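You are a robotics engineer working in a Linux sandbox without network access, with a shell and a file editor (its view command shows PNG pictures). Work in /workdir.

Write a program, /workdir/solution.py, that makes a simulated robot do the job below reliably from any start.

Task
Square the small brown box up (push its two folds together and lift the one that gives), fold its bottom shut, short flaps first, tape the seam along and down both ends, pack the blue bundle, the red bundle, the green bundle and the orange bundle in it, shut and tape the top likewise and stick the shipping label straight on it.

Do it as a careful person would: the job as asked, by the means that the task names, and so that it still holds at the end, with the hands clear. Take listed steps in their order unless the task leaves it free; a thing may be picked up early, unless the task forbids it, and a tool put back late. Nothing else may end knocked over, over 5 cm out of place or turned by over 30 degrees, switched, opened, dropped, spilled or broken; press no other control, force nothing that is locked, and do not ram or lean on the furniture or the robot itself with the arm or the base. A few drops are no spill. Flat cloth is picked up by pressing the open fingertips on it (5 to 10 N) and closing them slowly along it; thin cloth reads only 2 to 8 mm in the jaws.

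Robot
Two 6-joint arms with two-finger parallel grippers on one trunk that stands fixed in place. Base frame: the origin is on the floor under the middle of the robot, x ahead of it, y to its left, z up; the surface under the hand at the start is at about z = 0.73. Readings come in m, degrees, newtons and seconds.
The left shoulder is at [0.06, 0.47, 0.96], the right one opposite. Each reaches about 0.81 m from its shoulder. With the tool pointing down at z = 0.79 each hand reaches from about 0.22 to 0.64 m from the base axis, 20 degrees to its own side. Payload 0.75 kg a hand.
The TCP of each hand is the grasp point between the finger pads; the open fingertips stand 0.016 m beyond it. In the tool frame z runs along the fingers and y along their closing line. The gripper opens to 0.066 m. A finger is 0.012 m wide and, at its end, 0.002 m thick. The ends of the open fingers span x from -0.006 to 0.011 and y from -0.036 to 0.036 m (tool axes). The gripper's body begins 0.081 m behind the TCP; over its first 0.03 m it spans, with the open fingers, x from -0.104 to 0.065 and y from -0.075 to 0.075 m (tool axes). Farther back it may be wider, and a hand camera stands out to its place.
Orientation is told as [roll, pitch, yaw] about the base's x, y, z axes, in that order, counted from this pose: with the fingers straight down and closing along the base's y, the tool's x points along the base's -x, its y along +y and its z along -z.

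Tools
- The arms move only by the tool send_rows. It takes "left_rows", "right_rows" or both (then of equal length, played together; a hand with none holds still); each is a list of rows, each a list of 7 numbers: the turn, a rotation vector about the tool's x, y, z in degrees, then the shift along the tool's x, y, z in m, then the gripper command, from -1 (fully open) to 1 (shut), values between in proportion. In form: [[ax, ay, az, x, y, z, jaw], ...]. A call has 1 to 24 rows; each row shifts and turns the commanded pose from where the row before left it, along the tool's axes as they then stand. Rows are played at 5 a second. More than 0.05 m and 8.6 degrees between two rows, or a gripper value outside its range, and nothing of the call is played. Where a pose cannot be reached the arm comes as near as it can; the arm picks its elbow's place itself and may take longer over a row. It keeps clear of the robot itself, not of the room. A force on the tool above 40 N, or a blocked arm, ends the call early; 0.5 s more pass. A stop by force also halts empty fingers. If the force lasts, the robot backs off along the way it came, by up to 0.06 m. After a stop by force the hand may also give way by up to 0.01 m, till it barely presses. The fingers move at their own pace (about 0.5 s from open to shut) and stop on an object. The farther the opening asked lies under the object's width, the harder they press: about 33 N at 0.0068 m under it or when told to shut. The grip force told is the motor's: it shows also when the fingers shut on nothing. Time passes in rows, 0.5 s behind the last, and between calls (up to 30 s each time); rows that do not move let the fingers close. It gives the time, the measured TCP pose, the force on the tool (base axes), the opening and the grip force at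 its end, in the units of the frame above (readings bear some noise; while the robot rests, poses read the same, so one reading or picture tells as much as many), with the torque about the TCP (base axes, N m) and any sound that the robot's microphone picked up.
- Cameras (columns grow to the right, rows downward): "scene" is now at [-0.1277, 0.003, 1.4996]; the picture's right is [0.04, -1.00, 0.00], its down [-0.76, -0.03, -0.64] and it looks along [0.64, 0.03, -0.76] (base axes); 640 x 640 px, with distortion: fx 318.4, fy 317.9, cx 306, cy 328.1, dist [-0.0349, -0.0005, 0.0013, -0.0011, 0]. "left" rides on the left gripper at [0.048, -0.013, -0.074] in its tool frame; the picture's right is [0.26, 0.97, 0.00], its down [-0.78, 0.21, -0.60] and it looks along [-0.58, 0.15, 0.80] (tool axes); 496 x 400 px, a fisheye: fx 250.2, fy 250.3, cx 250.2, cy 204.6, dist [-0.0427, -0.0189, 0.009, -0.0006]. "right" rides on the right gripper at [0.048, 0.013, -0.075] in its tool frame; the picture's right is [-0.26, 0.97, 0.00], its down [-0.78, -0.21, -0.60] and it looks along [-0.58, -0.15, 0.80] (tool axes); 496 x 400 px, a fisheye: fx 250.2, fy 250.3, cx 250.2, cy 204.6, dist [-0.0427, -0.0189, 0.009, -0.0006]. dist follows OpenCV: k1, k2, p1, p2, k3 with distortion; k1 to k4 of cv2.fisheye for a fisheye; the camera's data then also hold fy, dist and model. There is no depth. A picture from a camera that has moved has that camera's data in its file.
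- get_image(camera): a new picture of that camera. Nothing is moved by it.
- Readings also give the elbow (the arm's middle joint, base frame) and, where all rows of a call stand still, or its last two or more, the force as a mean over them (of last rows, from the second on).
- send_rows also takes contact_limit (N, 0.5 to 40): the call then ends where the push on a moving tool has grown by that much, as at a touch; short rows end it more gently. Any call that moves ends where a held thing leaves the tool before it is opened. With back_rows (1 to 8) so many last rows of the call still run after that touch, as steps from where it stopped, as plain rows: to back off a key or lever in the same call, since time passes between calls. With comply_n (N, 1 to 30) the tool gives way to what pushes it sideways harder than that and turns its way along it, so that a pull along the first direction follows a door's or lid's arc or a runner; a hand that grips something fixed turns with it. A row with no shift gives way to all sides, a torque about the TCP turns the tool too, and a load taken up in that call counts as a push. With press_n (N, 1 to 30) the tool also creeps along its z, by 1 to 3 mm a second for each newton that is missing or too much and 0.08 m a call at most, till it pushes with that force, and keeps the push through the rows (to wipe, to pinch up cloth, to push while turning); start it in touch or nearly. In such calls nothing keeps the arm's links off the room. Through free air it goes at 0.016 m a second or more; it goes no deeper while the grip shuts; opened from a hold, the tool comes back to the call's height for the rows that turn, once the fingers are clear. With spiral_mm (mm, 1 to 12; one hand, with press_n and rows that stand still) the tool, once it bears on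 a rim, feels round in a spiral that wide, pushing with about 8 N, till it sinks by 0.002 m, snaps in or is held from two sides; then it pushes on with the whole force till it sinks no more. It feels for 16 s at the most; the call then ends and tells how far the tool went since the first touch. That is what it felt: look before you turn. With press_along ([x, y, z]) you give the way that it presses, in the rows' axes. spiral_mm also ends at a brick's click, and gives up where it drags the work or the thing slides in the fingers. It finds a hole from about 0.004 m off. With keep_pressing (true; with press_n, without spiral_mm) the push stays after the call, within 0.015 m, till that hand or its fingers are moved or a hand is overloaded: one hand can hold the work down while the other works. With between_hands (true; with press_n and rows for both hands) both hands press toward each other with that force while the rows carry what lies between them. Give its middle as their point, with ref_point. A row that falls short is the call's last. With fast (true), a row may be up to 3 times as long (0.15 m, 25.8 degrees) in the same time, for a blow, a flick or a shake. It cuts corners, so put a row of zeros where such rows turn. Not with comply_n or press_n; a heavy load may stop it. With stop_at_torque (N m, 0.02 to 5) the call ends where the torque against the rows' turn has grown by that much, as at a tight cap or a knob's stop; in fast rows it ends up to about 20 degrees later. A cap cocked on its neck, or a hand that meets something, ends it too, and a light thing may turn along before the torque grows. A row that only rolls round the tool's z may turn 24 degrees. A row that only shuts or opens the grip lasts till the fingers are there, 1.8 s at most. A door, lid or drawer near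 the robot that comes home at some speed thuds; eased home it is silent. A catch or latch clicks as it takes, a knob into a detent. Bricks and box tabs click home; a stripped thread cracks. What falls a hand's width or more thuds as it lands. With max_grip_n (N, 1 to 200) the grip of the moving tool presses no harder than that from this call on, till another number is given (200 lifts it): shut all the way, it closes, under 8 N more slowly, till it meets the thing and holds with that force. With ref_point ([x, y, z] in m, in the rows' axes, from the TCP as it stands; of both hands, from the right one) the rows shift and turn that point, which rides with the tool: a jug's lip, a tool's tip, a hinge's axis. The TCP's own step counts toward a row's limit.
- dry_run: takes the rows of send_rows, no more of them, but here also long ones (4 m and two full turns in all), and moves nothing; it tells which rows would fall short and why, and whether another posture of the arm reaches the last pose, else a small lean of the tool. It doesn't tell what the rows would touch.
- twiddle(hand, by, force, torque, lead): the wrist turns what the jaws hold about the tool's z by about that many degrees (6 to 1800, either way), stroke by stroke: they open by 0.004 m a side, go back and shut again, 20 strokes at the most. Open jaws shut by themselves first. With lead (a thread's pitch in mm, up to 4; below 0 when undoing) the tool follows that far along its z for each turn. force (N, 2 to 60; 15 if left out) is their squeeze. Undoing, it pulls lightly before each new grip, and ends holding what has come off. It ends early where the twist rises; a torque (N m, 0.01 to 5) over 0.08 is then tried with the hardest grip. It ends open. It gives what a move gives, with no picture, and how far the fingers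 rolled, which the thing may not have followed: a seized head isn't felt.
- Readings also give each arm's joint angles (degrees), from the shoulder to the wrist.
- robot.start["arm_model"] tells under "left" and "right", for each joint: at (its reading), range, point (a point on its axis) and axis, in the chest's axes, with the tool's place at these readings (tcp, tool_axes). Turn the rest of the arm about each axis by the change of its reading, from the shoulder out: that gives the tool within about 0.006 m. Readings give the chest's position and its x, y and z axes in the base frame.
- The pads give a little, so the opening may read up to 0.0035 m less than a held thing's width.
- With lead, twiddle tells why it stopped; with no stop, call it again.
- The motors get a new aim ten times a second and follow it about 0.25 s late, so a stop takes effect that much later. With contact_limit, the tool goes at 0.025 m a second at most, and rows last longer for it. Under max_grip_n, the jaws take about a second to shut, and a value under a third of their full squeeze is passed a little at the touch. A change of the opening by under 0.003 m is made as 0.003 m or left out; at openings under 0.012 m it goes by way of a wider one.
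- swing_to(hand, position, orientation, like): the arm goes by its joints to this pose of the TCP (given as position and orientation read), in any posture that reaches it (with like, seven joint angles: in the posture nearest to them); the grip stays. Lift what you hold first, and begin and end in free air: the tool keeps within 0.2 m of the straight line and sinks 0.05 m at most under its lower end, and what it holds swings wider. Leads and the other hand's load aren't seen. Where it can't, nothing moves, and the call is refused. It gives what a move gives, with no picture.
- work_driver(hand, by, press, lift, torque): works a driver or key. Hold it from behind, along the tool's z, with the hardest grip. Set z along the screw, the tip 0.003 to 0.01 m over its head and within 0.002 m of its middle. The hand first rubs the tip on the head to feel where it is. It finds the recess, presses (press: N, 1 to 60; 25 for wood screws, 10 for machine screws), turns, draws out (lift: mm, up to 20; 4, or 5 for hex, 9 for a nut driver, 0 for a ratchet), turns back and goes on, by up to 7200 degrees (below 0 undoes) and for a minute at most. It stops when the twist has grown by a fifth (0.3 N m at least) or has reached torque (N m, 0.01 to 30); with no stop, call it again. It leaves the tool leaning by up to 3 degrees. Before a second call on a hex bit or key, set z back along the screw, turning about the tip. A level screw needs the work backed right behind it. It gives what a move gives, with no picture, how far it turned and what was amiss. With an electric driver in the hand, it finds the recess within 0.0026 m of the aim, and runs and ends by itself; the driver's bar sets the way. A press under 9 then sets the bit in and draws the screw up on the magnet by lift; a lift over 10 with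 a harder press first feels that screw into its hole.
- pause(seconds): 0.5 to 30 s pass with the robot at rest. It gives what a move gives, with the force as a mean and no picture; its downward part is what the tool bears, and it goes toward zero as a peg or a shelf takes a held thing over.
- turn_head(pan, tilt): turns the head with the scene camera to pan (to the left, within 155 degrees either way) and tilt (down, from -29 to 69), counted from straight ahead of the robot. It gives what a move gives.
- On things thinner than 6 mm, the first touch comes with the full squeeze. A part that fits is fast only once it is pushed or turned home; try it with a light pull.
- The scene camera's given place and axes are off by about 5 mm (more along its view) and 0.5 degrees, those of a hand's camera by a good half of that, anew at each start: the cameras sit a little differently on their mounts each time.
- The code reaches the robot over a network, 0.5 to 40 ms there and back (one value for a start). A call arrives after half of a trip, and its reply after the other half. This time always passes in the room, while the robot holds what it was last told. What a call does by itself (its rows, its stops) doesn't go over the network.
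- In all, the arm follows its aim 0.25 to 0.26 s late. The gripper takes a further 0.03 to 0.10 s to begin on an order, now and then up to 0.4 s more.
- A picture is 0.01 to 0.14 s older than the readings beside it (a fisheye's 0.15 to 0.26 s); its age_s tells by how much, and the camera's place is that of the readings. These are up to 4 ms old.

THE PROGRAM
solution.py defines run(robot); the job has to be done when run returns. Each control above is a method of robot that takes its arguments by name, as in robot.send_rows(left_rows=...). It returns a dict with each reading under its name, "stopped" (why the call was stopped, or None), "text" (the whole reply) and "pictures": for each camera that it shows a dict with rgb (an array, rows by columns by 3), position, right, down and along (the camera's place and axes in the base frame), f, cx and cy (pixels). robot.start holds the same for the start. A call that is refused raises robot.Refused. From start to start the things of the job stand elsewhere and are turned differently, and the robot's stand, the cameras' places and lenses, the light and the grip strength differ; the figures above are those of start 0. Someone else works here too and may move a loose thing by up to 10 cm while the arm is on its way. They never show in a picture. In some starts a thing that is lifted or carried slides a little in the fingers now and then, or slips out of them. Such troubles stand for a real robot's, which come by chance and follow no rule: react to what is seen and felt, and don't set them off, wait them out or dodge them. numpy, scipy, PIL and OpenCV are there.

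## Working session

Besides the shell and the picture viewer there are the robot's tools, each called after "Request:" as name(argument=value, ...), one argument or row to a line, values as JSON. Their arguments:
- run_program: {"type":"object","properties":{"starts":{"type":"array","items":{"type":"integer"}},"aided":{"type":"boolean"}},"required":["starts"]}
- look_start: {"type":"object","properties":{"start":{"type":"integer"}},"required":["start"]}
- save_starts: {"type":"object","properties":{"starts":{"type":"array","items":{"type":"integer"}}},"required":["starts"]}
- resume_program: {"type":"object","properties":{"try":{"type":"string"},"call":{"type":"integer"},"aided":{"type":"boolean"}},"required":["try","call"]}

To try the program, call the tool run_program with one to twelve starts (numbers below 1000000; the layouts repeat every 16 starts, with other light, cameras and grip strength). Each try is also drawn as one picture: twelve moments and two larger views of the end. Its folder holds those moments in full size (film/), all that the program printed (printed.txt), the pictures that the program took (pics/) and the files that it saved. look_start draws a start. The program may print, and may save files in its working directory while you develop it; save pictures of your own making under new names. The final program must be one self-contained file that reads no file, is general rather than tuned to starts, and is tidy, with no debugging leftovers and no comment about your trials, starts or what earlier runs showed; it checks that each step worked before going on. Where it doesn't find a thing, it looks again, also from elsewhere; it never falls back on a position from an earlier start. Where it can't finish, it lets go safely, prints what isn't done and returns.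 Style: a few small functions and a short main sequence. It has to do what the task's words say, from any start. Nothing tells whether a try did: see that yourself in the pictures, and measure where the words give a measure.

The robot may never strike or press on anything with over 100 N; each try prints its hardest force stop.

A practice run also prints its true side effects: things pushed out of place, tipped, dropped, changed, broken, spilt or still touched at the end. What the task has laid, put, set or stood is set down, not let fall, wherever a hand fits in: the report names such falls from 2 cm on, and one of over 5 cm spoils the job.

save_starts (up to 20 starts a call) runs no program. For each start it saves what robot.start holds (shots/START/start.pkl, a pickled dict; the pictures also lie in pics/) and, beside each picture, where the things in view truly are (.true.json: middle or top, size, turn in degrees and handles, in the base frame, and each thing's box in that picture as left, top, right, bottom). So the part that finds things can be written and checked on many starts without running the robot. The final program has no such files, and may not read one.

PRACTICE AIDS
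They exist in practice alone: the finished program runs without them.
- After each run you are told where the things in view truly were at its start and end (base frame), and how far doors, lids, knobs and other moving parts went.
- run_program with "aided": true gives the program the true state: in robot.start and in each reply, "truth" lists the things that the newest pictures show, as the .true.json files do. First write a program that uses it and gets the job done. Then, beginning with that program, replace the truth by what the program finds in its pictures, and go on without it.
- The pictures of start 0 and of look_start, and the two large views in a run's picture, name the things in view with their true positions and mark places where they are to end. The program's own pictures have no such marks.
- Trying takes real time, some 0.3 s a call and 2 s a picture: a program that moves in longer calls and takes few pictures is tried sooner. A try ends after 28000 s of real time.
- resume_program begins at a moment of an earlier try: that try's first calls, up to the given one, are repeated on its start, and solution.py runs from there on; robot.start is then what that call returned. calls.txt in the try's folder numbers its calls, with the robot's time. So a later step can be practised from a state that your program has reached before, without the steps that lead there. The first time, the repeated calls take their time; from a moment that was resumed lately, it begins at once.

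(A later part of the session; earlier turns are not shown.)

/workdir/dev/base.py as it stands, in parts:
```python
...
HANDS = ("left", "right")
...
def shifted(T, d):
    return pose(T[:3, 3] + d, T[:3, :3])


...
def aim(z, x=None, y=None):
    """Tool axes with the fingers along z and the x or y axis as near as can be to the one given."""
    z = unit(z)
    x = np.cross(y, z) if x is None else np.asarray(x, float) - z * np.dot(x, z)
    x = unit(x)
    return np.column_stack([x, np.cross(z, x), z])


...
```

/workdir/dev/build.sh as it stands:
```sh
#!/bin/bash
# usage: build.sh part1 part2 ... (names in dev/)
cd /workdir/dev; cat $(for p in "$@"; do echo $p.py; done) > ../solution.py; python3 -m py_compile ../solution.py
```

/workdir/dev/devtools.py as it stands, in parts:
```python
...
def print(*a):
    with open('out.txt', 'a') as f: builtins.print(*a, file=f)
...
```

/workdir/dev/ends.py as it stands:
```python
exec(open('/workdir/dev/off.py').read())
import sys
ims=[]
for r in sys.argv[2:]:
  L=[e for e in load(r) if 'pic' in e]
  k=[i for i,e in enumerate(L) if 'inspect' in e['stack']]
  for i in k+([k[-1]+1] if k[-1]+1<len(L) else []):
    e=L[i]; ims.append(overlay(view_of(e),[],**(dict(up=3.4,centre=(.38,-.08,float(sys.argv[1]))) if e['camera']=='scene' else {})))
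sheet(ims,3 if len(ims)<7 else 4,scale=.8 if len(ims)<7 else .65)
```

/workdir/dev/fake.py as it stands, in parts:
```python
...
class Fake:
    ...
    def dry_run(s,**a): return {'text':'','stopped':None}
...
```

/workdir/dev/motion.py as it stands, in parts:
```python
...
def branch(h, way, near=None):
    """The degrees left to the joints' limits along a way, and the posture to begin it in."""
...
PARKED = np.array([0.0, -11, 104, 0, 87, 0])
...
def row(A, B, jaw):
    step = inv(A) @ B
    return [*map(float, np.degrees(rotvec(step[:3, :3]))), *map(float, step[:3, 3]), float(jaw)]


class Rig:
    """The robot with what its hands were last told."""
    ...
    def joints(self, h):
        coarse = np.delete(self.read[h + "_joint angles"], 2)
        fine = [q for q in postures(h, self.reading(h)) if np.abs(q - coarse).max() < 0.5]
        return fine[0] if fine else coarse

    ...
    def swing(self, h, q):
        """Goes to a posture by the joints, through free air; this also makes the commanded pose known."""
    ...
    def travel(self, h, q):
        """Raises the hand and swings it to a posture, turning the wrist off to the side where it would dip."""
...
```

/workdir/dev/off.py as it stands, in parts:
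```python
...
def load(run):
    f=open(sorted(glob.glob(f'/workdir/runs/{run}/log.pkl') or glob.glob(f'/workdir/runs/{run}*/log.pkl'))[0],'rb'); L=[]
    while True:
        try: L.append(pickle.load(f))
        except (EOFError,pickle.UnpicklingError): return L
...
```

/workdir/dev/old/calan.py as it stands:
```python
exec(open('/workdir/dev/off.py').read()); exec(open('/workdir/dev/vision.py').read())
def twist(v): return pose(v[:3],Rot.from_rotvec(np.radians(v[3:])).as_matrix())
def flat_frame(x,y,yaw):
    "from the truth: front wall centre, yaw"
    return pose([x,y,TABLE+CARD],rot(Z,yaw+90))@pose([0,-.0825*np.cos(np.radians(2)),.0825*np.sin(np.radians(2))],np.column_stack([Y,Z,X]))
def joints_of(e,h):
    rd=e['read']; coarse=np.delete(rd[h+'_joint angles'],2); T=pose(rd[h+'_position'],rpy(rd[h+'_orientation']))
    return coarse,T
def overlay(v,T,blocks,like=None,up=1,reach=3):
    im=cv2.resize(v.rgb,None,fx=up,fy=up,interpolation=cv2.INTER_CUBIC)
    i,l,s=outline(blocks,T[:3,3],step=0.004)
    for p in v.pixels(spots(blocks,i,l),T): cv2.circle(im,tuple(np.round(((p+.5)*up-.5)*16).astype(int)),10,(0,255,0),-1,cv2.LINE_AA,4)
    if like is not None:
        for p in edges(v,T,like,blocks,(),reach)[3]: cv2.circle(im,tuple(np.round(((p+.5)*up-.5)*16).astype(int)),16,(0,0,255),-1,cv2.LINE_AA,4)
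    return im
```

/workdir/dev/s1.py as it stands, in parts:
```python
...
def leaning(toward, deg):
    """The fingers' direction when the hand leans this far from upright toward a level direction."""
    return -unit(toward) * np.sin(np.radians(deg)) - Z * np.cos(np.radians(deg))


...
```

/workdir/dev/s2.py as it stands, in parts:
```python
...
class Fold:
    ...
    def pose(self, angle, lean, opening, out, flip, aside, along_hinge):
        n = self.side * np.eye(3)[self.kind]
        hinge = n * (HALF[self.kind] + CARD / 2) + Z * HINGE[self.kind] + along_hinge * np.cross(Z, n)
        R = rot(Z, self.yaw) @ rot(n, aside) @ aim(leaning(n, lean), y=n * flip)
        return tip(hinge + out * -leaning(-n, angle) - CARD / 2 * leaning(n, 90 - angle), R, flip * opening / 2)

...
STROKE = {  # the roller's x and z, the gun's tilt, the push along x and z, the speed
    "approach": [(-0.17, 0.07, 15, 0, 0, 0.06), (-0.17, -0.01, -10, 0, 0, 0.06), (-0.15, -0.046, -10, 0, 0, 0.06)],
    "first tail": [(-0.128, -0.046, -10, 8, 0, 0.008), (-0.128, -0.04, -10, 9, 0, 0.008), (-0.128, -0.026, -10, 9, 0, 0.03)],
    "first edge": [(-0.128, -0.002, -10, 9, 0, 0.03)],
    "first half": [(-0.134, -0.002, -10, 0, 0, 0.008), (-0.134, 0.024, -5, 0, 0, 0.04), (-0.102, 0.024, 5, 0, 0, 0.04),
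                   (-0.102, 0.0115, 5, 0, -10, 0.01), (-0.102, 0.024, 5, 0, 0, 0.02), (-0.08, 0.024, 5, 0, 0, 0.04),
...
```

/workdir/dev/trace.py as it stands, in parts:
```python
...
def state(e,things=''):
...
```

Request:
run_program(
  starts=[19,23,24,25,26,28],
  aided=true,
)

```text
start 19: the program ran to its end; ended at 1357 s after 1094 calls; force stops 0; side effects: none; picture: runs/082_start19/film.png
truly, at the start (base frame, m): small brown box middle [0.446, 0.073, 0.732], turned -90.0 degrees; blue bundle middle [0.28, 0.12, 0.78], turned 89.0 degrees; small brown box inside top [0.391, 0.073, 0.816], turned -90.0 degrees; red bundle middle [0.352, 0.299, 0.78], turned -39.0 degrees; green bundle middle [0.505, 0.282, 0.78], turned -95.0 degrees; orange bundle middle [0.636, 0.353, 0.78], turned -141.0 degrees; shipping label middle [0.391, -0.267, 0.805], turned -105.0 degrees; small brown box back bottom flap middle [0.343, -0.092, 0.741], turned to 0.0 degrees (shut 90.0, open 0.0); small brown box back wall middle [0.446, -0.092, 0.741], turned to 178.0 degrees (shut 90.0, open 0.0); small brown box front bottom flap middle [0.343, 0.073, 0.732], turned to 0.0 degrees (shut 90.0, open 0.0); small brown box left bottom flap middle [0.347, 0.1, 0.739], turned to 0.0 degrees (shut 90.0, open 0.0); small brown box left wall middle [0.446, 0.1, 0.739], turned to 2.0 degrees (shut 90.0, open 0.0); small brown box back top flap middle [0.549, -0.092, 0.741], turned to 0.0 degrees (shut 90.0, open 0.0); label feeder middle [0.416, -0.273, 0.767], turned -105.0 degrees; small brown box front top flap middle [0.549, 0.073, 0.732], turned to 0.0 degrees (shut 90.0, open 0.0); small brown box left top flap middle [0.545, 0.1, 0.739], turned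 to 0.0 degrees (shut 90.0, open 0.0)
truly, at the end (base frame, m): small brown box middle [0.424, 0.026, 0.792], turned -30.0 degrees; shipping label middle [0.391, -0.267, 0.805], turned -105.0 degrees; small brown box back wall middle [0.343, -0.123, 0.792], turned to 92.0 degrees (shut 90.0, open 0.0); label feeder middle [0.416, -0.273, 0.767], turned -105.0 degrees; small brown box back top flap middle [0.364, -0.087, 0.853], turned to 90.2 degrees (shut 90.0, open 0.0); small brown box back bottom flap middle [0.364, -0.087, 0.732], turned to 90.0 degrees (shut 90.0, open 0.0); small brown box left top flap middle [0.324, -0.012, 0.849], turned to 89.9 degrees (shut 90.0, open 0.0); small brown box left wall middle [0.287, 0.008, 0.792], turned to 88.0 degrees (shut 90.0, open 0.0); small brown box front top flap middle [0.402, -0.011, 0.853], turned to 90.2 degrees (shut 90.0, open 0.0); red tape gun middle [0.508, -0.438, 0.759], turned 12.0 degrees
truly, parts that move: small brown box back bottom flap turns from 90 (shut) to 0 (open) degrees: 0 at the start, 0 to 90.4 on the way, 90 at the end; small brown box back wall turns from 90 (shut) to 0 (open) degrees: 178 at the start, 45.1 to 178 on the way, 92 at the end; small brown box front bottom flap turns from 90 (shut) to 0 (open) degrees: 0 at the start, 0 to 90.4 on the way, 90 at the end; small brown box left bottom flap turns from 90 (shut) to 0 (open) degrees: 0 at the start, -0.8 to 151.1 on the way, 89.7 at the end; small brown box left wall turns from 90 (shut) to 0 (open) degrees: 2 at the start, 2 to 134.9 on the way, 88 at the end; small brown box back top flap turns from 90 (shut) to 0 (open) degrees: 0 at the start, -0.9 to 90.3 on the way, 90.2 at the end; small brown box front top flap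 turns from 90 (shut) to 0 (open) degrees: 0 at the start, -0.2 to 90.3 on the way, 90.2 at the end; small brown box left top flap turns from 90 (shut) to 0 (open) degrees: 0 at the start, -1.2 to 99.5 on the way, 89.9 at the end

start 23: the program ran to its end; ended at 1261 s after 1043 calls; force stops 0; side effects: none; picture: runs/082_start23/film.png
truly, at the start (base frame, m): blue bundle middle [0.309, 0.264, 0.78], turned 77.0 degrees; small brown box inside top [0.419, 0.028, 0.816], turned -91.0 degrees; red bundle middle [0.408, 0.236, 0.78], turned -106.0 degrees; green bundle middle [0.508, 0.23, 0.78], turned -97.0 degrees; orange bundle middle [0.7, 0.248, 0.78], turned 48.0 degrees; shipping label middle [0.487, -0.315, 0.805], turned -98.0 degrees; small brown box front bottom flap middle [0.371, 0.029, 0.732], turned to 0.0 degrees (shut 90.0, open 0.0); small brown box back bottom flap middle [0.368, -0.136, 0.741], turned to 0.0 degrees (shut 90.0, open 0.0); small brown box left bottom flap middle [0.375, 0.057, 0.739], turned to 0.0 degrees (shut 90.0, open 0.0); small brown box back wall middle [0.471, -0.137, 0.741], turned to 178.0 degrees (shut 90.0, open 0.0); small brown box left wall middle [0.474, 0.055, 0.739], turned to 2.0 degrees (shut 90.0, open 0.0); small brown box left top flap middle [0.572, 0.054, 0.739], turned to 0.0 degrees (shut 90.0, open 0.0); small brown box front top flap middle [0.576, 0.026, 0.732], turned to 0.0 degrees (shut 90.0, open 0.0); small brown box back top flap middle [0.573, -0.139, 0.741], turned to 0.0 degrees (shut 90.0, open 0.0); label feeder middle [0.513, -0.319, 0.767], turned -98.0 degrees; leaflet middle [0.72, -0.074, 0.863], turned -93.0 degrees
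truly, at the end (base frame, m): small brown box middle [0.428, -0.012, 0.792], turned -33.0 degrees; shipping label middle [0.362, -0.116, 0.855], turned 57.0 degrees; red tape gun middle [0.447, -0.54, 0.759], turned 1.0 degrees; label feeder middle [0.513, -0.319, 0.767], turned -98.0 degrees; small brown box back top flap middle [0.359, -0.118, 0.853], turned to 90.2 degrees (shut 90.0, open 0.0); small brown box back wall middle [0.336, -0.153, 0.792], turned to 90.2 degrees (shut 90.0, open 0.0); small brown box right top flap middle [0.44, -0.121, 0.849], turned to 89.9 degrees (shut 90.0, open 0.0); small brown box right wall middle [0.475, -0.144, 0.792], turned to 89.8 degrees (shut 90.0, open 0.0)
truly, parts that move: small brown box front bottom flap turns from 90 (shut) to 0 (open) degrees: 0 at the start, 0 to 90.5 on the way, 90 at the end; small brown box back bottom flap turns from 90 (shut) to 0 (open) degrees: 0 at the start, 0 to 90.5 on the way, 90 at the end; small brown box left bottom flap turns from 90 (shut) to 0 (open) degrees: 0 at the start, 0 to 152 on the way, 89.7 at the end; small brown box back wall turns from 90 (shut) to 0 (open) degrees: 178 at the start, 45 to 178 on the way, 90.2 at the end; small brown box left wall turns from 90 (shut) to 0 (open) degrees: 2 at the start, 2 to 135 on the way, 89.8 at the end; small brown box left top flap turns from 90 (shut) to 0 (open) degrees: 0 at the start, -0.6 to 96.7 on the way, 89.9 at the end; small brown box front top flap turns from 90 (shut) to 0 (open) degrees: 0 at the start, 0 to 90.3 on the way, 90.2 at the end; small brown box back top flap turns from 90 (shut) to 0 (open) degrees: 0 at the start, -1.5 to 90.3 on the way, 90.2 at the end

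start 24: the program ran to its end; ended at 1358 s after 1124 calls; force stops 0; side effects: none; picture: runs/082_start24/film.png
truly, at the start (base frame, m): blue bundle middle [0.312, 0.208, 0.78], turned 91.0 degrees; small brown box inside top [0.352, -0.064, 0.816], turned -72.0 degrees; red bundle middle [0.423, 0.192, 0.78], turned -90.0 degrees; green bundle middle [0.524, 0.172, 0.78], turned -96.0 degrees; orange bundle middle [0.64, 0.235, 0.78], turned 87.0 degrees; shipping label middle [0.529, -0.364, 0.805], turned -98.0 degrees; small brown box left bottom flap middle [0.302, -0.051, 0.739], turned to 0.0 degrees (shut 90.0, open 0.0); small brown box front bottom flap middle [0.307, -0.079, 0.732], turned to 0.0 degrees (shut 90.0, open 0.0); small brown box left wall middle [0.396, -0.021, 0.739], turned to 2.0 degrees (shut 90.0, open 0.0); small brown box back bottom flap middle [0.358, -0.236, 0.741], turned to 0.0 degrees (shut 90.0, open 0.0); small brown box back wall middle [0.456, -0.204, 0.741], turned to 178.0 degrees (shut 90.0, open 0.0); small brown box left top flap middle [0.489, 0.01, 0.739], turned to 0.0 degrees (shut 90.0, open 0.0); small brown box front top flap middle [0.502, -0.015, 0.732], turned to -0.0 degrees (shut 90.0, open 0.0); small brown box back top flap middle [0.553, -0.172, 0.741], turned to 0.0 degrees (shut 90.0, open 0.0); label feeder middle [0.555, -0.368, 0.767], turned -98.0 degrees; leaflet middle [0.735, -0.11, 0.863], turned -90.0 degrees
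truly, at the end (base frame, m): small brown box middle [0.431, -0.007, 0.792], turned -31.0 degrees; shipping label middle [0.362, -0.109, 0.855], turned 59.0 degrees; red tape gun middle [0.507, -0.594, 0.759], turned 12.0 degrees; label feeder middle [0.555, -0.368, 0.767], turned -98.0 degrees; small brown box back top flap middle [0.363, -0.114, 0.853], turned to 90.2 degrees (shut 90.0, open 0.0); small brown box back wall middle [0.341, -0.15, 0.792], turned to 89.3 degrees (shut 90.0, open 0.0); small brown box right top flap middle [0.446, -0.114, 0.849], turned to 89.9 degrees (shut 90.0, open 0.0); small brown box right wall middle [0.482, -0.136, 0.792], turned to 90.7 degrees (shut 90.0, open 0.0)
truly, parts that move: small brown box left bottom flap turns from 90 (shut) to 0 (open) degrees: 0 at the start, -0.8 to 150.3 on the way, 89.7 at the end; small brown box front bottom flap turns from 90 (shut) to 0 (open) degrees: 0 at the start, -1 to 90.4 on the way, 90 at the end; small brown box left wall turns from 90 (shut) to 0 (open) degrees: 2 at the start, 2 to 135 on the way, 90.7 at the end; small brown box back bottom flap turns from 90 (shut) to 0 (open) degrees: 0 at the start, -1.1 to 90.4 on the way, 90 at the end; small brown box back wall turns from 90 (shut) to 0 (open) degrees: 178 at the start, 45 to 178 on the way, 89.3 at the end; small brown box left top flap turns from 90 (shut) to 0 (open) degrees: 0 at the start, -0.6 to 99.6 on the way, 89.9 at the end; small brown box front top flap turns from 90 (shut) to 0 (open) degrees: -0 at the start, -0 to 90.3 on the way, 90.2 at the end; small brown box back top flap turns from 90 (shut) to 0 (open) degrees: 0 at the start, -1.4 to 90.3 on the way, 90.2 at the end

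start 25: the program ran to its end; ended at 1183 s after 971 calls; force stops 1, the hardest at 40 N; side effects: none; picture: runs/082_start25/film.png
truly, at the start (base frame, m): blue bundle middle [0.337, 0.186, 0.78], turned 83.0 degrees; small brown box inside top [0.391, -0.028, 0.816], turned -90.0 degrees; red bundle middle [0.347, 0.302, 0.78], turned 174.0 degrees; green bundle middle [0.429, 0.176, 0.78], turned -106.0 degrees; orange bundle middle [0.631, 0.198, 0.78], turned -156.0 degrees; shipping label middle [0.521, -0.39, 0.805], turned -90.0 degrees; small brown box back bottom flap middle [0.343, -0.192, 0.741], turned to 0.0 degrees (shut 90.0, open 0.0); small brown box front bottom flap middle [0.343, -0.028, 0.732], turned to 0.0 degrees (shut 90.0, open 0.0); small brown box left bottom flap middle [0.347, 0.0, 0.739], turned to 0.0 degrees (shut 90.0, open 0.0); small brown box back wall middle [0.446, -0.192, 0.741], turned to 178.0 degrees (shut 90.0, open 0.0); small brown box left wall middle [0.446, 0.0, 0.739], turned to 2.0 degrees (shut 90.0, open 0.0); small brown box back top flap middle [0.549, -0.192, 0.741], turned to 0.0 degrees (shut 90.0, open 0.0); small brown box left top flap middle [0.545, 0.0, 0.739], turned to 0.0 degrees (shut 90.0, open 0.0); small brown box front top flap middle [0.549, -0.028, 0.732], turned to 0.0 degrees (shut 90.0, open 0.0); label feeder middle [0.547, -0.39, 0.767], turned -90.0 degrees; leaflet middle [0.735, -0.11, 0.863], turned -90.0 degrees
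truly, at the end (base frame, m): small brown box middle [0.425, -0.007, 0.792], turned -35.0 degrees; shipping label middle [0.352, -0.111, 0.855], turned 56.0 degrees; red tape gun middle [0.438, -0.556, 0.759], turned 9.0 degrees; label feeder middle [0.547, -0.39, 0.767], turned -90.0 degrees; small brown box back top flap middle [0.357, -0.114, 0.853], turned to 90.2 degrees (shut 90.0, open 0.0); small brown box right top flap middle [0.436, -0.119, 0.849], turned to 89.9 degrees (shut 90.0, open 0.0); small brown box back wall middle [0.333, -0.149, 0.792], turned to 91.9 degrees (shut 90.0, open 0.0); small brown box right wall middle [0.471, -0.142, 0.792], turned to 88.1 degrees (shut 90.0, open 0.0)
truly, parts that move: small brown box back bottom flap turns from 90 (shut) to 0 (open) degrees: 0 at the start, 0 to 90.4 on the way, 90 at the end; small brown box front bottom flap turns from 90 (shut) to 0 (open) degrees: 0 at the start, 0 to 90.4 on the way, 90 at the end; small brown box left bottom flap turns from 90 (shut) to 0 (open) degrees: 0 at the start, -2.2 to 151.4 on the way, 89.7 at the end; small brown box back wall turns from 90 (shut) to 0 (open) degrees: 178 at the start, 45 to 178 on the way, 91.9 at the end; small brown box left wall turns from 90 (shut) to 0 (open) degrees: 2 at the start, 2 to 135 on the way, 88.1 at the end; small brown box back top flap turns from 90 (shut) to 0 (open) degrees: 0 at the start, 0 to 90.3 on the way, 90.2 at the end; small brown box left top flap turns from 90 (shut) to 0 (open) degrees: 0 at the start, -1 to 99.9 on the way, 89.9 at the end; small brown box front top flap turns from 90 (shut) to 0 (open) degrees: 0 at the start, -0.5 to 90.3 on the way, 90.1 at the end

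start 26: the program ran to its end; ended at 460 s after 414 calls; force stops 0; side effects: none; picture: runs/082_start26/film.png
truly, at the start (base frame, m): small brown box middle [0.455, -0.019, 0.732], turned -89.0 degrees; blue bundle middle [0.375, 0.277, 0.78], turned -120.0 degrees; small brown box inside top [0.4, -0.02, 0.816], turned -89.0 degrees; red bundle middle [0.466, 0.21, 0.78], turned -91.0 degrees; green bundle middle [0.534, 0.315, 0.78], turned -88.0 degrees; orange bundle middle [0.688, 0.216, 0.78], turned 59.0 degrees; shipping label middle [0.545, -0.38, 0.805], turned -83.0 degrees; small brown box front bottom flap middle [0.352, -0.021, 0.732], turned to 0.0 degrees (shut 90.0, open 0.0); small brown box back bottom flap middle [0.355, -0.186, 0.741], turned to 0.0 degrees (shut 90.0, open 0.0); small brown box left bottom flap middle [0.356, 0.007, 0.739], turned to 0.0 degrees (shut 90.0, open 0.0); small brown box back wall middle [0.457, -0.184, 0.741], turned to 178.0 degrees (shut 90.0, open 0.0); small brown box left wall middle [0.454, 0.008, 0.739], turned to 2.0 degrees (shut 90.0, open 0.0); small brown box left top flap middle [0.553, 0.01, 0.739], turned to 0.0 degrees (shut 90.0, open 0.0); small brown box front top flap middle [0.557, -0.018, 0.732], turned to 0.0 degrees (shut 90.0, open 0.0); small brown box back top flap middle [0.56, -0.183, 0.741], turned to 0.0 degrees (shut 90.0, open 0.0); label feeder middle [0.571, -0.377, 0.767], turned -83.0 degrees
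truly, at the end (base frame, m): small brown box middle [0.265, -0.251, 0.844], turned 32.0 degrees; blue bundle middle [0.353, 0.298, 0.78], turned -120.0 degrees; red bundle middle [0.457, 0.329, 0.78], turned -91.0 degrees; green bundle middle [0.534, 0.315, 0.78], turned -88.0 degrees; orange bundle middle [0.688, 0.216, 0.78], turned 59.0 degrees; shipping label middle [0.545, -0.38, 0.805], turned -83.0 degrees; small brown box right top flap middle [0.392, -0.288, 0.955], turned to 0.2 degrees (shut 90.0, open 0.0); small brown box front top flap middle [0.319, -0.338, 0.844], turned to 0.5 degrees (shut 90.0, open 0.0); small brown box right wall middle [0.34, -0.204, 0.955], turned to 87.7 degrees (shut 90.0, open 0.0); small brown box back top flap middle [0.463, -0.249, 0.843], turned to -1.3 degrees (shut 90.0, open 0.0); small brown box right bottom flap middle [0.304, -0.146, 0.915], turned to 73.1 degrees (shut 90.0, open 0.0); small brown box left top flap middle [0.385, -0.293, 0.732], turned to 0.7 degrees (shut 90.0, open 0.0); label feeder middle [0.571, -0.377, 0.767], turned -83.0 degrees; small brown box back wall middle [0.408, -0.162, 0.843], turned to 92.3 degrees (shut 90.0, open 0.0); red tape gun middle [0.571, -0.584, 0.759], turned -4.0 degrees; small brown box front bottom flap middle [0.211, -0.164, 0.844], turned to 1.1 degrees (shut 90.0, open 0.0)
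truly, parts that move: small brown box front bottom flap turns from 90 (shut) to 0 (open) degrees: 0 at the start, 0 to 1.1 on the way, 1.1 at the end; small brown box back bottom flap turns from 90 (shut) to 0 (open) degrees: 0 at the start, -5.9 to 0.7 on the way, -0.3 at the end; small brown box left bottom flap turns from 90 (shut) to 0 (open) degrees: 0 at the start, -1.3 to 151.5 on the way, 90.1 at the end; small brown box back wall turns from 90 (shut) to 0 (open) degrees: 178 at the start, 45 to 178 on the way, 92.3 at the end; small brown box left wall turns from 90 (shut) to 0 (open) degrees: 2 at the start, 2 to 135 on the way, 92.1 at the end; small brown box left top flap turns from 90 (shut) to 0 (open) degrees: 0 at the start, 0 to 0.7 on the way, 0.7 at the end; small brown box front top flap turns from 90 (shut) to 0 (open) degrees: 0 at the start, 0 to 1.1 on the way, 0.5 at the end; small brown box back top flap turns from 90 (shut) to 0 (open) degrees: 0 at the start, -1.5 to 1.7 on the way, -1.3 at the end

start 28: the program ran to its end; ended at 1354 s after 1145 calls; force stops 0; side effects: none; picture: runs/082_start28/film.png
truly, at the start (base frame, m): blue bundle middle [0.369, 0.331, 0.78], turned -88.0 degrees; small brown box inside top [0.389, 0.087, 0.816], turned -93.0 degrees; red bundle middle [0.458, 0.299, 0.78], turned -104.0 degrees; green bundle middle [0.555, 0.268, 0.78], turned -91.0 degrees; orange bundle middle [0.672, 0.256, 0.78], turned 6.0 degrees; shipping label middle [0.528, -0.334, 0.805], turned -71.0 degrees; small brown box back bottom flap middle [0.333, -0.075, 0.741], turned to 0.0 degrees (shut 90.0, open 0.0); small brown box back wall middle [0.435, -0.081, 0.741], turned to 178.0 degrees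 (shut 90.0, open 0.0); small brown box front bottom flap middle [0.341, 0.089, 0.732], turned to 0.0 degrees (shut 90.0, open 0.0); small brown box left bottom flap middle [0.346, 0.117, 0.739], turned to 0.0 degrees (shut 90.0, open 0.0); small brown box back top flap middle [0.538, -0.086, 0.741], turned to 0.0 degrees (shut 90.0, open 0.0); small brown box left wall middle [0.445, 0.112, 0.739], turned to 2.0 degrees (shut 90.0, open 0.0); small brown box front top flap middle [0.546, 0.079, 0.732], turned to 0.0 degrees (shut 90.0, open 0.0); small brown box left top flap middle [0.544, 0.107, 0.739], turned to 0.0 degrees (shut 90.0, open 0.0); label feeder middle [0.553, -0.326, 0.767], turned -71.0 degrees; leaflet middle [0.76, -0.088, 0.863], turned -92.0 degrees
truly, at the end (base frame, m): small brown box middle [0.461, -0.008, 0.792], turned -37.0 degrees; shipping label middle [0.395, -0.108, 0.855], turned 54.0 degrees; red tape gun middle [0.53, -0.536, 0.759], turned 8.0 degrees; label feeder middle [0.553, -0.326, 0.767], turned -71.0 degrees; small brown box back top flap middle [0.39, -0.113, 0.853], turned to 90.2 degrees (shut 90.0, open 0.0); small brown box back wall middle [0.365, -0.147, 0.792], turned to 92.1 degrees (shut 90.0, open 0.0); small brown box right top flap middle [0.469, -0.12, 0.849], turned to 89.9 degrees (shut 90.0, open 0.0); small brown box right wall middle [0.503, -0.144, 0.792], turned to 87.9 degrees (shut 90.0, open 0.0)
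truly, parts that move: small brown box back bottom flap turns from 90 (shut) to 0 (open) degrees: 0 at the start, -0.1 to 90.4 on the way, 90 at the end; small brown box back wall turns from 90 (shut) to 0 (open) degrees: 178 at the start, 45 to 178 on the way, 92.1 at the end; small brown box front bottom flap turns from 90 (shut) to 0 (open) degrees: 0 at the start, 0 to 90.4 on the way, 90 at the end; small brown box left bottom flap turns from 90 (shut) to 0 (open) degrees: 0 at the start, -1.1 to 151.1 on the way, 89.7 at the end; small brown box back top flap turns from 90 (shut) to 0 (open) degrees: 0 at the start, -1.5 to 90.3 on the way, 90.2 at the end; small brown box left wall turns from 90 (shut) to 0 (open) degrees: 2 at the start, 2 to 135 on the way, 87.9 at the end; small brown box front top flap turns from 90 (shut) to 0 (open) degrees: 0 at the start, 0 to 90.3 on the way, 90.2 at the end; small brown box left top flap turns from 90 (shut) to 0 (open) degrees: 0 at the start, -1.7 to 98.9 on the way, 89.9 at the end
```

```bash
cd /workdir; cat > dev/sum.sh <<'E'
#!/bin/bash
# sum.sh RUN : the notable lines of each start
cd /workdir; for d in runs/$1_start*; do echo "== ${d#runs/}"; grep -E "laid|Trouble|STOP|EXC|REFUSED|NOTE|thud|Not done|All done|on lid|inspect|calibr" $d/out.txt | sed 's/the commanded pose is now the measured one//; s/rip, rip/rip/g; s/\(rip\)\+/r/g' | cut -c1-${2:-150}; done
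E
chmod +x dev/sum.sh; dev/sum.sh 082
```

```text
== 082_start19
   calibrated 0.81
Trouble in tape_seam: the right hand does not reach [ 0.576 -0.153  1.128] 334
   REFUSED 395 swing_to it found no way there; nothing moved
Trouble in tape_seam: the right hand does not reach [ 0.574 -0.142  1.129] 410
   REFUSED 458 swing_to it found no way there; nothing moved
Trouble in tape_seam: the right hand does not reach [ 0.576 -0.149  1.111] 473
   REFUSED 520 swing_to it found no way there; nothing moved
   laid ['r', 'r', 'r', 'r', 'r', 'r', 'snap', '']
   laid ['r', 'r', 'r', 'r', 'r', '', 'snap', '']
   on lid 0.45 [60.  9.] -0.1
   NOTE 1063 stick_label/take_label/enter right hand out of reach, : row 6 (row 6: the arm would meet the robot's body; short by 0.009 m and 0.0 degre
Trouble in stick_label: a pose is out of reach 1063
   NOTE 1066 let_go/release/move right hand out of reach, : row 1 (row 1: the arm would meet the robot's body; short by 0.014 m and 1.0 degrees)
Trouble in stick_label: a pose is out of reach 1066
   NOTE 1069 let_go/release/move right hand out of reach, : row 1 (row 1: the arm would meet the robot's body; short by 0.013 m and 1.0 degrees)
Trouble in stick_label: a pose is out of reach 1069
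   NOTE 1072 let_go/release/move right hand out of reach, : row 1 (row 1: the arm would meet the robot's body; short by 0.014 m and 1.0 degrees)
Trouble in stick_label: a pose is out of reach 1072
   NOTE 1075 let_go/release/move right hand out of reach, : row 1 (row 1: the arm would meet the robot's body; short by 0.013 m and 1.0 degrees)
Trouble in stick_label: a pose is out of reach 1075
Not done: stick the label on; lay the tape gun back
   NOTE 1078 work/let_go/release right hand out of reach, : row 1 (row 1: the arm would meet the robot's body; short by 0.014 m and 1.0 degrees)
   NOTE 1089 inspect/enter/travel right hand out of reach, : row 1 (row 1: the arm would meet the robot's body; short by 0.03 m and 0.0 degrees)
inspect a pose is out of reach
== 082_start23
   calibrated 0.78
   laid ['r', 'r', 'r', 'r', 'r', 'r', 'snap', '']
   REFUSED 849 swing_to it found no way there; nothing moved
   laid ['r', 'r', 'r', 'r', 'r', 'r', 'snap', '']
   on lid 0.37 [22.  7.] -0.1
   on lid 0.98 [-3. -3.] -0.1
   on lid 0.98 [-3. -3.] -0.1
All done.
== 082_start24
   calibrated 0.83
   REFUSED 337 swing_to it found no way there; nothing moved
Trouble in tape_seam: the right hand does not reach [ 0.584 -0.196  1.114] 353
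   REFUSED 412 swing_to it found no way there; nothing moved
   laid ['r', 'r', 'r', 'r', 'r', 'r', 'snap', '']
   REFUSED 468 swing_to it found no way there; nothing moved
   REFUSED 925 swing_to it found no way there; nothing moved
   laid ['r', 'r', 'r', 'r', 'r', 'r', 'snap', '']
   on lid 0.38 [31.  9.] -0.2
   on lid 0.99 [ 4. -3.] 0.1
   on lid 0.98 [ 5. -3.] 0.1
All done.
== 082_start25
   calibrated 0.87
   laid ['r', 'r', 'r', 'r', 'r', 'r', 'snap', '']
   STOP 615 pack/take_bundle/gr stopped in row 1 (left hand): the force on the tool passed its limit at 40 N (th
   REFUSED 787 swing_to it found no way there; nothing moved
   laid ['r', 'r', 'r', 'r', 'r', 'r', 'snap, r, snap, r', 'snap']
   on lid 0.45 [61.  9.] -0.2
   on lid 0.92 [3. 2.] 0.1
   on lid 0.9 [3. 2.] -0.1
All done.
== 082_start26
   calibrated 0.86
Trouble in shut_bottom: the box was not found 284
Trouble in shut_bottom: the box was not found 314
Trouble in shut_bottom: the box was not found 345
Trouble in shut_bottom: the box was not found 375
Trouble in shut_bottom: the box was not found 406
Not done: fold its bottom shut; tape its bottom; lay it down; stand it on its bottom; pack the blue bundle; pack the red bundle; pack the green bundle
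== 082_start28
   calibrated 0.85
Trouble in tape_seam: the right arm cannot follow its way 294
   REFUSED 337 swing_to it found no way there; nothing moved
Trouble in tape_seam: the right hand does not reach [ 0.572 -0.18   1.176] 351
   REFUSED 395 swing_to it found no way there; nothing moved
Trouble in tape_seam: the right hand does not reach [ 0.576 -0.185  1.155] 409
   REFUSED 456 swing_to it found no way there; nothing moved
   laid ['r', 'r', 'r', 'r', 'r', 'r', 'snap', '']
   REFUSED 512 swing_to it found no way there; nothing moved
   REFUSED 951 swing_to it found no way there; nothing moved
   laid ['r', 'r', 'r', 'r', 'r', 'r', 'snap', '']
   on lid 0.48 [18. 10.] -0.5
   REFUSED 1048 swing_to it found no way there; nothing moved
   on lid 0.97 [-4. -6.] -0.0
   on lid 0.97 [-4. -5.] -0.3
All done.
```

```bash
cd /workdir
python3 dev/ends.py .82 082_start23 082_start24 082_start25 082_start28
```

```text
(no output)
```

View /tmp/m.png

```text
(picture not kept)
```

```bash
cd /workdir; python3 dev/trace.py 082_start26 215 270 -t F | cut -c1-170
```

```text
== 082_start26 414 calls 459.6 s
219 stand_for_tape/stand_up/tip_up box[423 -52 891] az90 tilt45 th90 l-1 R[1 -0 1]F[0 0 2]
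222 stand_for_tape/stand_up/tip_up box[422 -52 900] az90 tilt45 th89  L[-2 -1 -0]F[ 0  0 -5] R[-0 -1 1]F[ 2  0 -6]
223 stand_for_tape/stand_up/tip_up box[404 -52 903] az90 tilt22 th90  L[1 -0 1]F[-8  9 -4] R[0 -1 -1]F[-4 -4 -2]
224 stand_for_tape/stand_up/tip_up box[403 -53 884] az117 th89  L[0 -0 1]F[ 0 -2  2] R[1 -1 -1]F[-8 -4 -4]
225 stand_for_tape/stand_up/tip_up box[402 -96 885] az146 th88  L[-2 -3 1]F[-4  6 -1] R[1 -2 0]F[-10  -6  -5]
226 stand_for_tape/stand_up/tip_up box[405 -95 874] az146 th87 l-1 L[-1 -4 2]F[  7 -11   7] R[4 -2 1]F[8 7 9]
229 stand_for_tape/stand_up/tip_up box[405 -95 874] az146 th87 l-1 L[-2 -1 1]F[-7 12 -5] R[2 -1 1]F[-11  -5  -5]
238 shut_bottom/begin_folds/reach_for_box box[405 -95 874] az146 th87 l-1 L[-3 -2 1]F[  6 -12   3]
242 shut_bottom/begin_folds/reach_for_box box[405 -95 874] az146 th87 l-1 R[-2 2 0]F[-12  -6  -5]
243 shut_bottom/begin_folds/reach_for_box box[405 -95 874] az146 th87 l-1 L[-1 -0 1]F[-2  4 -3] R[-0 1 -1]F[-8 -3 -4]
244 shut_bottom/begin_folds/reach_for_box box[405 -95 874] az146 th87 l-1 L[5 1 -2]F[-5 11 -6] R[2 -4 0]F[-12  -6  -5]
245 shut_bottom/begin_folds/reach_for_box box[405 -95 874] az146 th87 l-1 L[3 -0 -2]F[ 3 -8  3] R[2 -3 -2]F[12  5  4]
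248 shut_bottom/push_flaps box[405 -95 874] az146 th87 l-1 L[2 1 3]F[ 4 -8  3] R[2 -2 1]F[14  7  3]
249 shut_bottom/push_flaps box[404 -96 874] az148 th87 l5 r5 L[-2 -1 -1]F[  5 -10   2] R[1 -1 1]F[-8 -5 -2]
250 shut_bottom/push_flaps box[404 -96 874] az148 th87 l12 r12 L[-1 -1 -1]F[-8 11 -2] R[1 -0 -1]F[16  4  3]
251 shut_bottom/push_flaps box[404 -95 874] az147 th88 l22 r23 L[-0 -0 -1]F[ 0 -6  3] R[-2 0 -2]F[-1 -4  2]
252 shut_bottom/push_flaps box[405 -95 874] az147 th88 l32 r29 L[-0 0 -2]F[-2  1  6] R[2 -1 -0]F[15  2  4]
253 shut_bottom/push_flaps box[404 -95 874] az146 th88 l49 r46 L[0 -0 -1]F[-2  1  6] R[-0 -0 1]F[14  4  4]
254 shut_bottom/push_flaps box[404 -95 874] az147 th88 l67 r62 L[1 -0 1]F[ 0 -2  7] R[-1 1 6]F[3 0 6]
255 shut_bottom/push_flaps box[405 -95 874] az146 th88 l97 r94 L[3 2 -3]F[ 1 -4  5] R[-7 5 -1]F[6 6 5]
256 shut_bottom/push_flaps box[405 -95 874] az146 th88 l119 r118 L[1 3 -5]F[-4  6  2] R[-3 1 -6]F[8 7 3]
257 shut_bottom/push_flaps box[404 -95 874] az146 th88 l135 r134 L[-0 3 -6]F[-4  8  0] R[-2 -0 -8]F[7 8 0]
258 shut_bottom/push_flaps box[404 -96 874] az146 th88 l145 r145 L[1 2 -4]F[-2  5 -1] R[-3 -0 -6]F[3 7 1]
259 shut_bottom/push_flaps box[407 -96 874] az146 th94 l151 r151 L[7 1 1]F[-2  8 -1] R[-2 -1 -0]F[3 6 5]
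261 shut_bottom/_played box[398 -97 915] az155 tilt6 roll-2 th92 b-6 l121 r120 L[-12 -10 3]F[ 0 -6 -1] R[1 -0 -2]F[-9 -3 -3]
```

```bash
cd /workdir; python3 - <<'E'
exec(open('/workdir/dev/trace.py').read().split("if __name__")[0])
for d in sorted(glob.glob('/workdir/runs/078_*')+glob.glob('/workdir/runs/082_*')):
    L=load(d.split('/')[-1]); i=[i for i,e in enumerate(L) if e['stack'][:1]==['shut_bottom'] and e['name']=='pause' and e['args']['seconds']==20][0]
    print(d[-11:], *[state(L[k]).split('] ',1)[1] for k in (i-2,i-1,i+1)],sep=' | ')
E
cat /tmp/des.py | head -40
```

```text
078_start17 | az148 th92 b-2 f-2 l147 r147 L[-1 1 -6] R[0 -1 -2] | az147 th95 b-2 f-2 l152 r152 L[5 0 -1] R[-2 3 2] | az149 th91 b-2 f-2 l93 r93 L[0 0 2] R[-0 -1 -2]
078_start18 | az146 th88 l146 r146 L[-2 0 -3] R[-1 1 -2] | az145 th95 l152 r152 L[4 0 1] R[-2 3 3] | az147 th91 l93 r93 L[-1 -1 3] R[1 -0 0]
078_start20 | az145 th88 l145 r145 L[-0 1 -3] R[-0 -1 -1] | az144 th89 l150 r150 L[5 0 1] R[-4 3 4] | az145 th89 l92 r92 L[-1 0 1] R[-0 -1 -1]
078_start22 | az144 th89 l145 r145 L[-2 0 -3] R[-2 0 -0] | az143 th90 l150 r150 L[4 -0 1] R[-5 4 4] | az144 th89 l92 r92 L[-1 -0 2] R[1 -2 0]
082_start19 | az151 th88 l145 r144 L[1 1 -3] R[-5 3 -6] | az150 th94 l151 r150 L[6 1 1] R[-6 3 -2] | az152 th91 l92 r92 L[0 -0 0] R[1 -1 -0]
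082_start23 | az149 th88 l146 r145 L[0 1 -5] R[1 -3 -2] | az149 th95 l152 r152 L[6 1 -0] R[0 -2 3] | az150 th91 l93 r93 L[1 -1 1] R[1 -0 0]
082_start24 | az149 th92 b-1 f-1 l146 r146 L[-1 2 -3] R[-1 1 -3] | az148 th94 b-1 f-1 l150 r152 L[6 2 1] R[-2 2 1] | az153 th92 b-1 f-1 l92 r93 L[-1 -1 3] R[1 -1 -0]
082_start25 | az149 th88 l145 r145 L[-2 1 -4] R[-2 1 -3] | az148 th94 l151 r152 L[4 0 0] R[-4 2 2] | az149 th90 l92 r93 L[-2 -1 1] R[0 -1 1]
082_start26 | az146 th88 l145 r145 L[1 2 -4] R[-3 -0 -6] | az146 th94 l151 r151 L[7 1 1] R[-2 -1 -0] | az155 tilt6 roll-2 th92 b-6 l121 r120 L[-12 -10 3] R[1 -0 -2]
082_start28 | az146 th89 l146 r145 L[-1 1 -4] R[-3 1 -6] | az145 th94 l151 r150 L[7 1 1] R[-2 1 -1] | az150 th91 l92 r92 L[-1 -0 1] R[2 -2 1]
exec(open('/workdir/dev/calan.py').read())
import timeit
print(timeit.timeit(lambda: links('left',np.ones(6)),number=1000),timeit.timeit(lambda: postures('right',pose([.4,-.2,.9],DOWN)),number=1000))
d=pickle.load(open('/workdir/shots/10/start.pkl','rb'))
rng=np.random.default_rng(0)
V={};M={};MASK={}
for h in HANDS:
    V[h]=View(d['pictures'][h]); M[h]=inv(pose(d[h+'_position'],rpy(d[h+'_orientation'])))@V[h].T
    m=np.mean([pickle.load(open(f'/workdir/shots/{s}/start.pkl','rb'))['pictures'][h]['rgb'].max(2)>75 for s in range(32)],0)
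    MASK[h]=cv2.erode((m>.3).astype(np.uint8),np.ones((15,15)))
blocks=placed(flat_frame(.446,.04,-90),panels(2))
sp=np.r_[.4,.4,.4,3,3,3,.003,.003,.003,.3,.3,.3,.5]
def jac(h,q):
    def cam(p): return links(h,q+p[:6])[2]@M[h]@twist(p[6:12])
    T=cam(np.zeros(13)); i,l,s=outline(blocks,T[:3,3],step=.02); P=spots(blocks,i,l); px=V[h].pixels(P,T)
    ok=(px>10).all(1)&(px<[486,390]).all(1); ok[ok]=MASK[h][px[ok,1].astype(int),px[ok,0].astype(int)]>0
    P,px,s=P[ok],px[ok],s[ok]
    if len(P)<30: return None
    n=V[h].pixels(P+.001*s,T)-px; n/=np.linalg.norm(n,axis=1,keepdims=True)
    J=[((V[h].pixels(P,cam(e*.01))-px)*n).sum(1)/.01+e[12] for e in np.diag(sp)]
    c=np.array([.446,-.04,.73])
    for e in np.diag([.01,.01,2]): J.append(((V[h].pixels(c+(P-c)@rot(Z,e[2]*.01).T+[e[0]*.01,e[1]*.01,0],T)-px)*n).sum(1)/.01)
    J=np.array(J).T; F=np.zeros((len(J),29)); k=13*(h=='right'); F[:,k:k+13]=J[:,:13]; F[:,26:]=J[:,13:]
    return F.T@F/1.5**2,len(P)
C=[]; arm=Arm('right')
while len(C)<500:
    p=rng.uniform([.24,-.36,1.0],[.52,-.04,1.12]); z=unit(np.array([.44,0,.73])-p+rng.normal(0,.07,3))
    T=pose(p,rot(z,rng.uniform(-110,110))@aim(z,x=-X))
    if arm.lowest(T)<.98: continue
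    for q in postures('right',T):
        q=np.round(q)
        if np.minimum(q-LIMITS[:,0],LIMITS[:,1]-q).min()<10 or q[4]<15 or q[2]<50: continue
        j=[jac(h,q) for h in HANDS]
        if all(j): C.append((q,j[0][0]+j[1][0],j[0][1],j[1][1]))
W=[]
for h in HANDS:
    for _ in range(60):
        z=unit(-Z+rng.normal(0,.45,3)); T=pose(rng.uniform([.3,-.4,.75],[.55,0,.95])*[1,SIDE[h],1],rot(z,rng.uniform(-180,180))@aim(z,x=-X))
        for q in postures(h,T)[:1]:
            G=np.zeros((3,29)); k=13*(h=='right')
```

```bash
cd /workdir; cat > dev/t2.py <<'E'
import re
@guarded
def run(robot):
    rig = Rig(robot)
    for h in HANDS: rig.swing(h, PARKED)
    for y in (-0.26, -0.45):
      for flip in (1, -1):
        for lean in (70, 60, 45):
            R = aim(leaning(-X, lean), x=flip * Y)
            A = pose([0.45, y, 1.0], R)
            q = branch("right", [A], rig.joints("right"))[1]
            rig.travel("right", q)
            out = []
            for wx in (0.06, 0.1, 0.14, 0.16, 0.18, 0.2, 0.23):
                top = pose(np.array([wx, y, 1.08]) + 0.2 * R[:, 2], R); low = shifted(top, -0.28 * Z)
                t = robot.dry_run(right_rows=[row(rig.arm["right"].told, top, -1), row(top, low, -1)])["text"]
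                m = re.findall(r"row (\d): ([^;]*); short by ([\d.]+) m", t)
                out.append((wx, [(r, w[:18], round(0.8 + float(s), 3)) for r, w, s in m]) if m else (wx, t[:0]))
            print(y, flip, lean, ' '.join(f"{wx}:{m[-1][2] if m else '-'}{'' if not m or 'would meet' in m[-1][1] else '?'}" for wx, m in out))
    print(t[:600])
E
dev/build.sh base motion vision find s1 s2 main devtools t2; python3 dev/trace.py 082_start28 280 296 -s -d 4 -t g| cut -c1-150
```

```text
== 082_start28 1139 calls 1353.8 s
282 tape_seam/take_gun/_played box[409 -108 874] az152 th90 f53 r91 R[-0 0 -1] re[547 -527 759]y7
285 tape_seam/take_gun/look box[409 -108 874] az152 th90 f53 r91 re[547 -527 759]y7
286 tape_seam/take_gun/_played box[409 -108 874] az152 th90 r91 R[1 -0 1] re[547 -527 759]y7
288 tape_seam/take_gun/grip box[409 -108 874] az152 th90 r91 R[2 -1 1] re[547 -529 759]y6
289 tape_seam/take_gun/_played box[409 -108 874] az152 th90 f53 r91 R[-3 -1 -4] re[544 -529 839]y6t8
294 tape_seam/run_tape/grip box[409 -108 874] az152 th90 f53 r91 L[-2 1 -0] re[545 -529 840]y6t8
295 let_go/rise/_played box[409 -108 874] az152 th90 f53 r91 R[-3 -1 -7] re[544 -529 876]y6t8
```

Request:
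run_program(
  starts=[19],
  aided=true,
)

```text
start 19: the program ran to its end; ended at 40 s after 108 calls; force stops 0; side effects: none; picture: runs/083_start19/film.png
truly, at the start (base frame, m): small brown box middle [0.446, 0.073, 0.732], turned -90.0 degrees; blue bundle middle [0.28, 0.12, 0.78], turned 89.0 degrees; small brown box inside top [0.391, 0.073, 0.816], turned -90.0 degrees; red bundle middle [0.352, 0.299, 0.78], turned -39.0 degrees; green bundle middle [0.505, 0.282, 0.78], turned -95.0 degrees; orange bundle middle [0.636, 0.353, 0.78], turned -141.0 degrees; shipping label middle [0.391, -0.267, 0.805], turned -105.0 degrees; small brown box back bottom flap middle [0.343, -0.092, 0.741], turned to 0.0 degrees (shut 90.0, open 0.0); small brown box back wall middle [0.446, -0.092, 0.741], turned to 178.0 degrees (shut 90.0, open 0.0); small brown box front bottom flap middle [0.343, 0.073, 0.732], turned to 0.0 degrees (shut 90.0, open 0.0); small brown box left bottom flap middle [0.347, 0.1, 0.739], turned to 0.0 degrees (shut 90.0, open 0.0); small brown box left wall middle [0.446, 0.1, 0.739], turned to 2.0 degrees (shut 90.0, open 0.0); small brown box back top flap middle [0.549, -0.092, 0.741], turned to 0.0 degrees (shut 90.0, open 0.0); label feeder middle [0.416, -0.273, 0.767], turned -105.0 degrees; small brown box front top flap middle [0.549, 0.073, 0.732], turned to 0.0 degrees (shut 90.0, open 0.0); small brown box left top flap middle [0.545, 0.1, 0.739], turned to 0.0 degrees (shut 90.0, open 0.0)
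truly, at the end (base frame, m): small brown box middle [0.446, 0.073, 0.732], turned -90.0 degrees; blue bundle middle [0.28, 0.12, 0.78], turned 89.0 degrees; small brown box inside top [0.391, 0.073, 0.816], turned -90.0 degrees; red bundle middle [0.352, 0.299, 0.78], turned -39.0 degrees; green bundle middle [0.505, 0.282, 0.78], turned -95.0 degrees; orange bundle middle [0.636, 0.353, 0.78], turned -141.0 degrees; shipping label middle [0.391, -0.267, 0.805], turned -105.0 degrees; red tape gun middle [0.514, -0.432, 0.759], turned 2.0 degrees; label feeder middle [0.416, -0.273, 0.767], turned -105.0 degrees; small brown box back wall middle [0.446, -0.092, 0.741], turned to 178.0 degrees (shut 90.0, open 0.0)
truly, parts that move: small brown box back bottom flap turns from 90 (shut) to 0 (open) degrees: 0 at the start, 0 to 0 on the way, 0 at the end; small brown box back wall turns from 90 (shut) to 0 (open) degrees: 178 at the start, 178 to 178 on the way, 178 at the end; small brown box front bottom flap turns from 90 (shut) to 0 (open) degrees: 0 at the start, 0 to 0 on the way, 0 at the end; small brown box left bottom flap turns from 90 (shut) to 0 (open) degrees: 0 at the start, 0 to 0 on the way, 0 at the end; small brown box left wall turns from 90 (shut) to 0 (open) degrees: 2 at the start, 2 to 2 on the way, 2 at the end; small brown box back top flap turns from 90 (shut) to 0 (open) degrees: 0 at the start, 0 to 0 on the way, 0 at the end; small brown box front top flap turns from 90 (shut) to 0 (open) degrees: 0 at the start, 0 to 0 on the way, 0 at the end; small brown box left top flap turns from 90 (shut) to 0 (open) degrees: 0 at the start, 0 to 0 on the way, 0 at the end
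```

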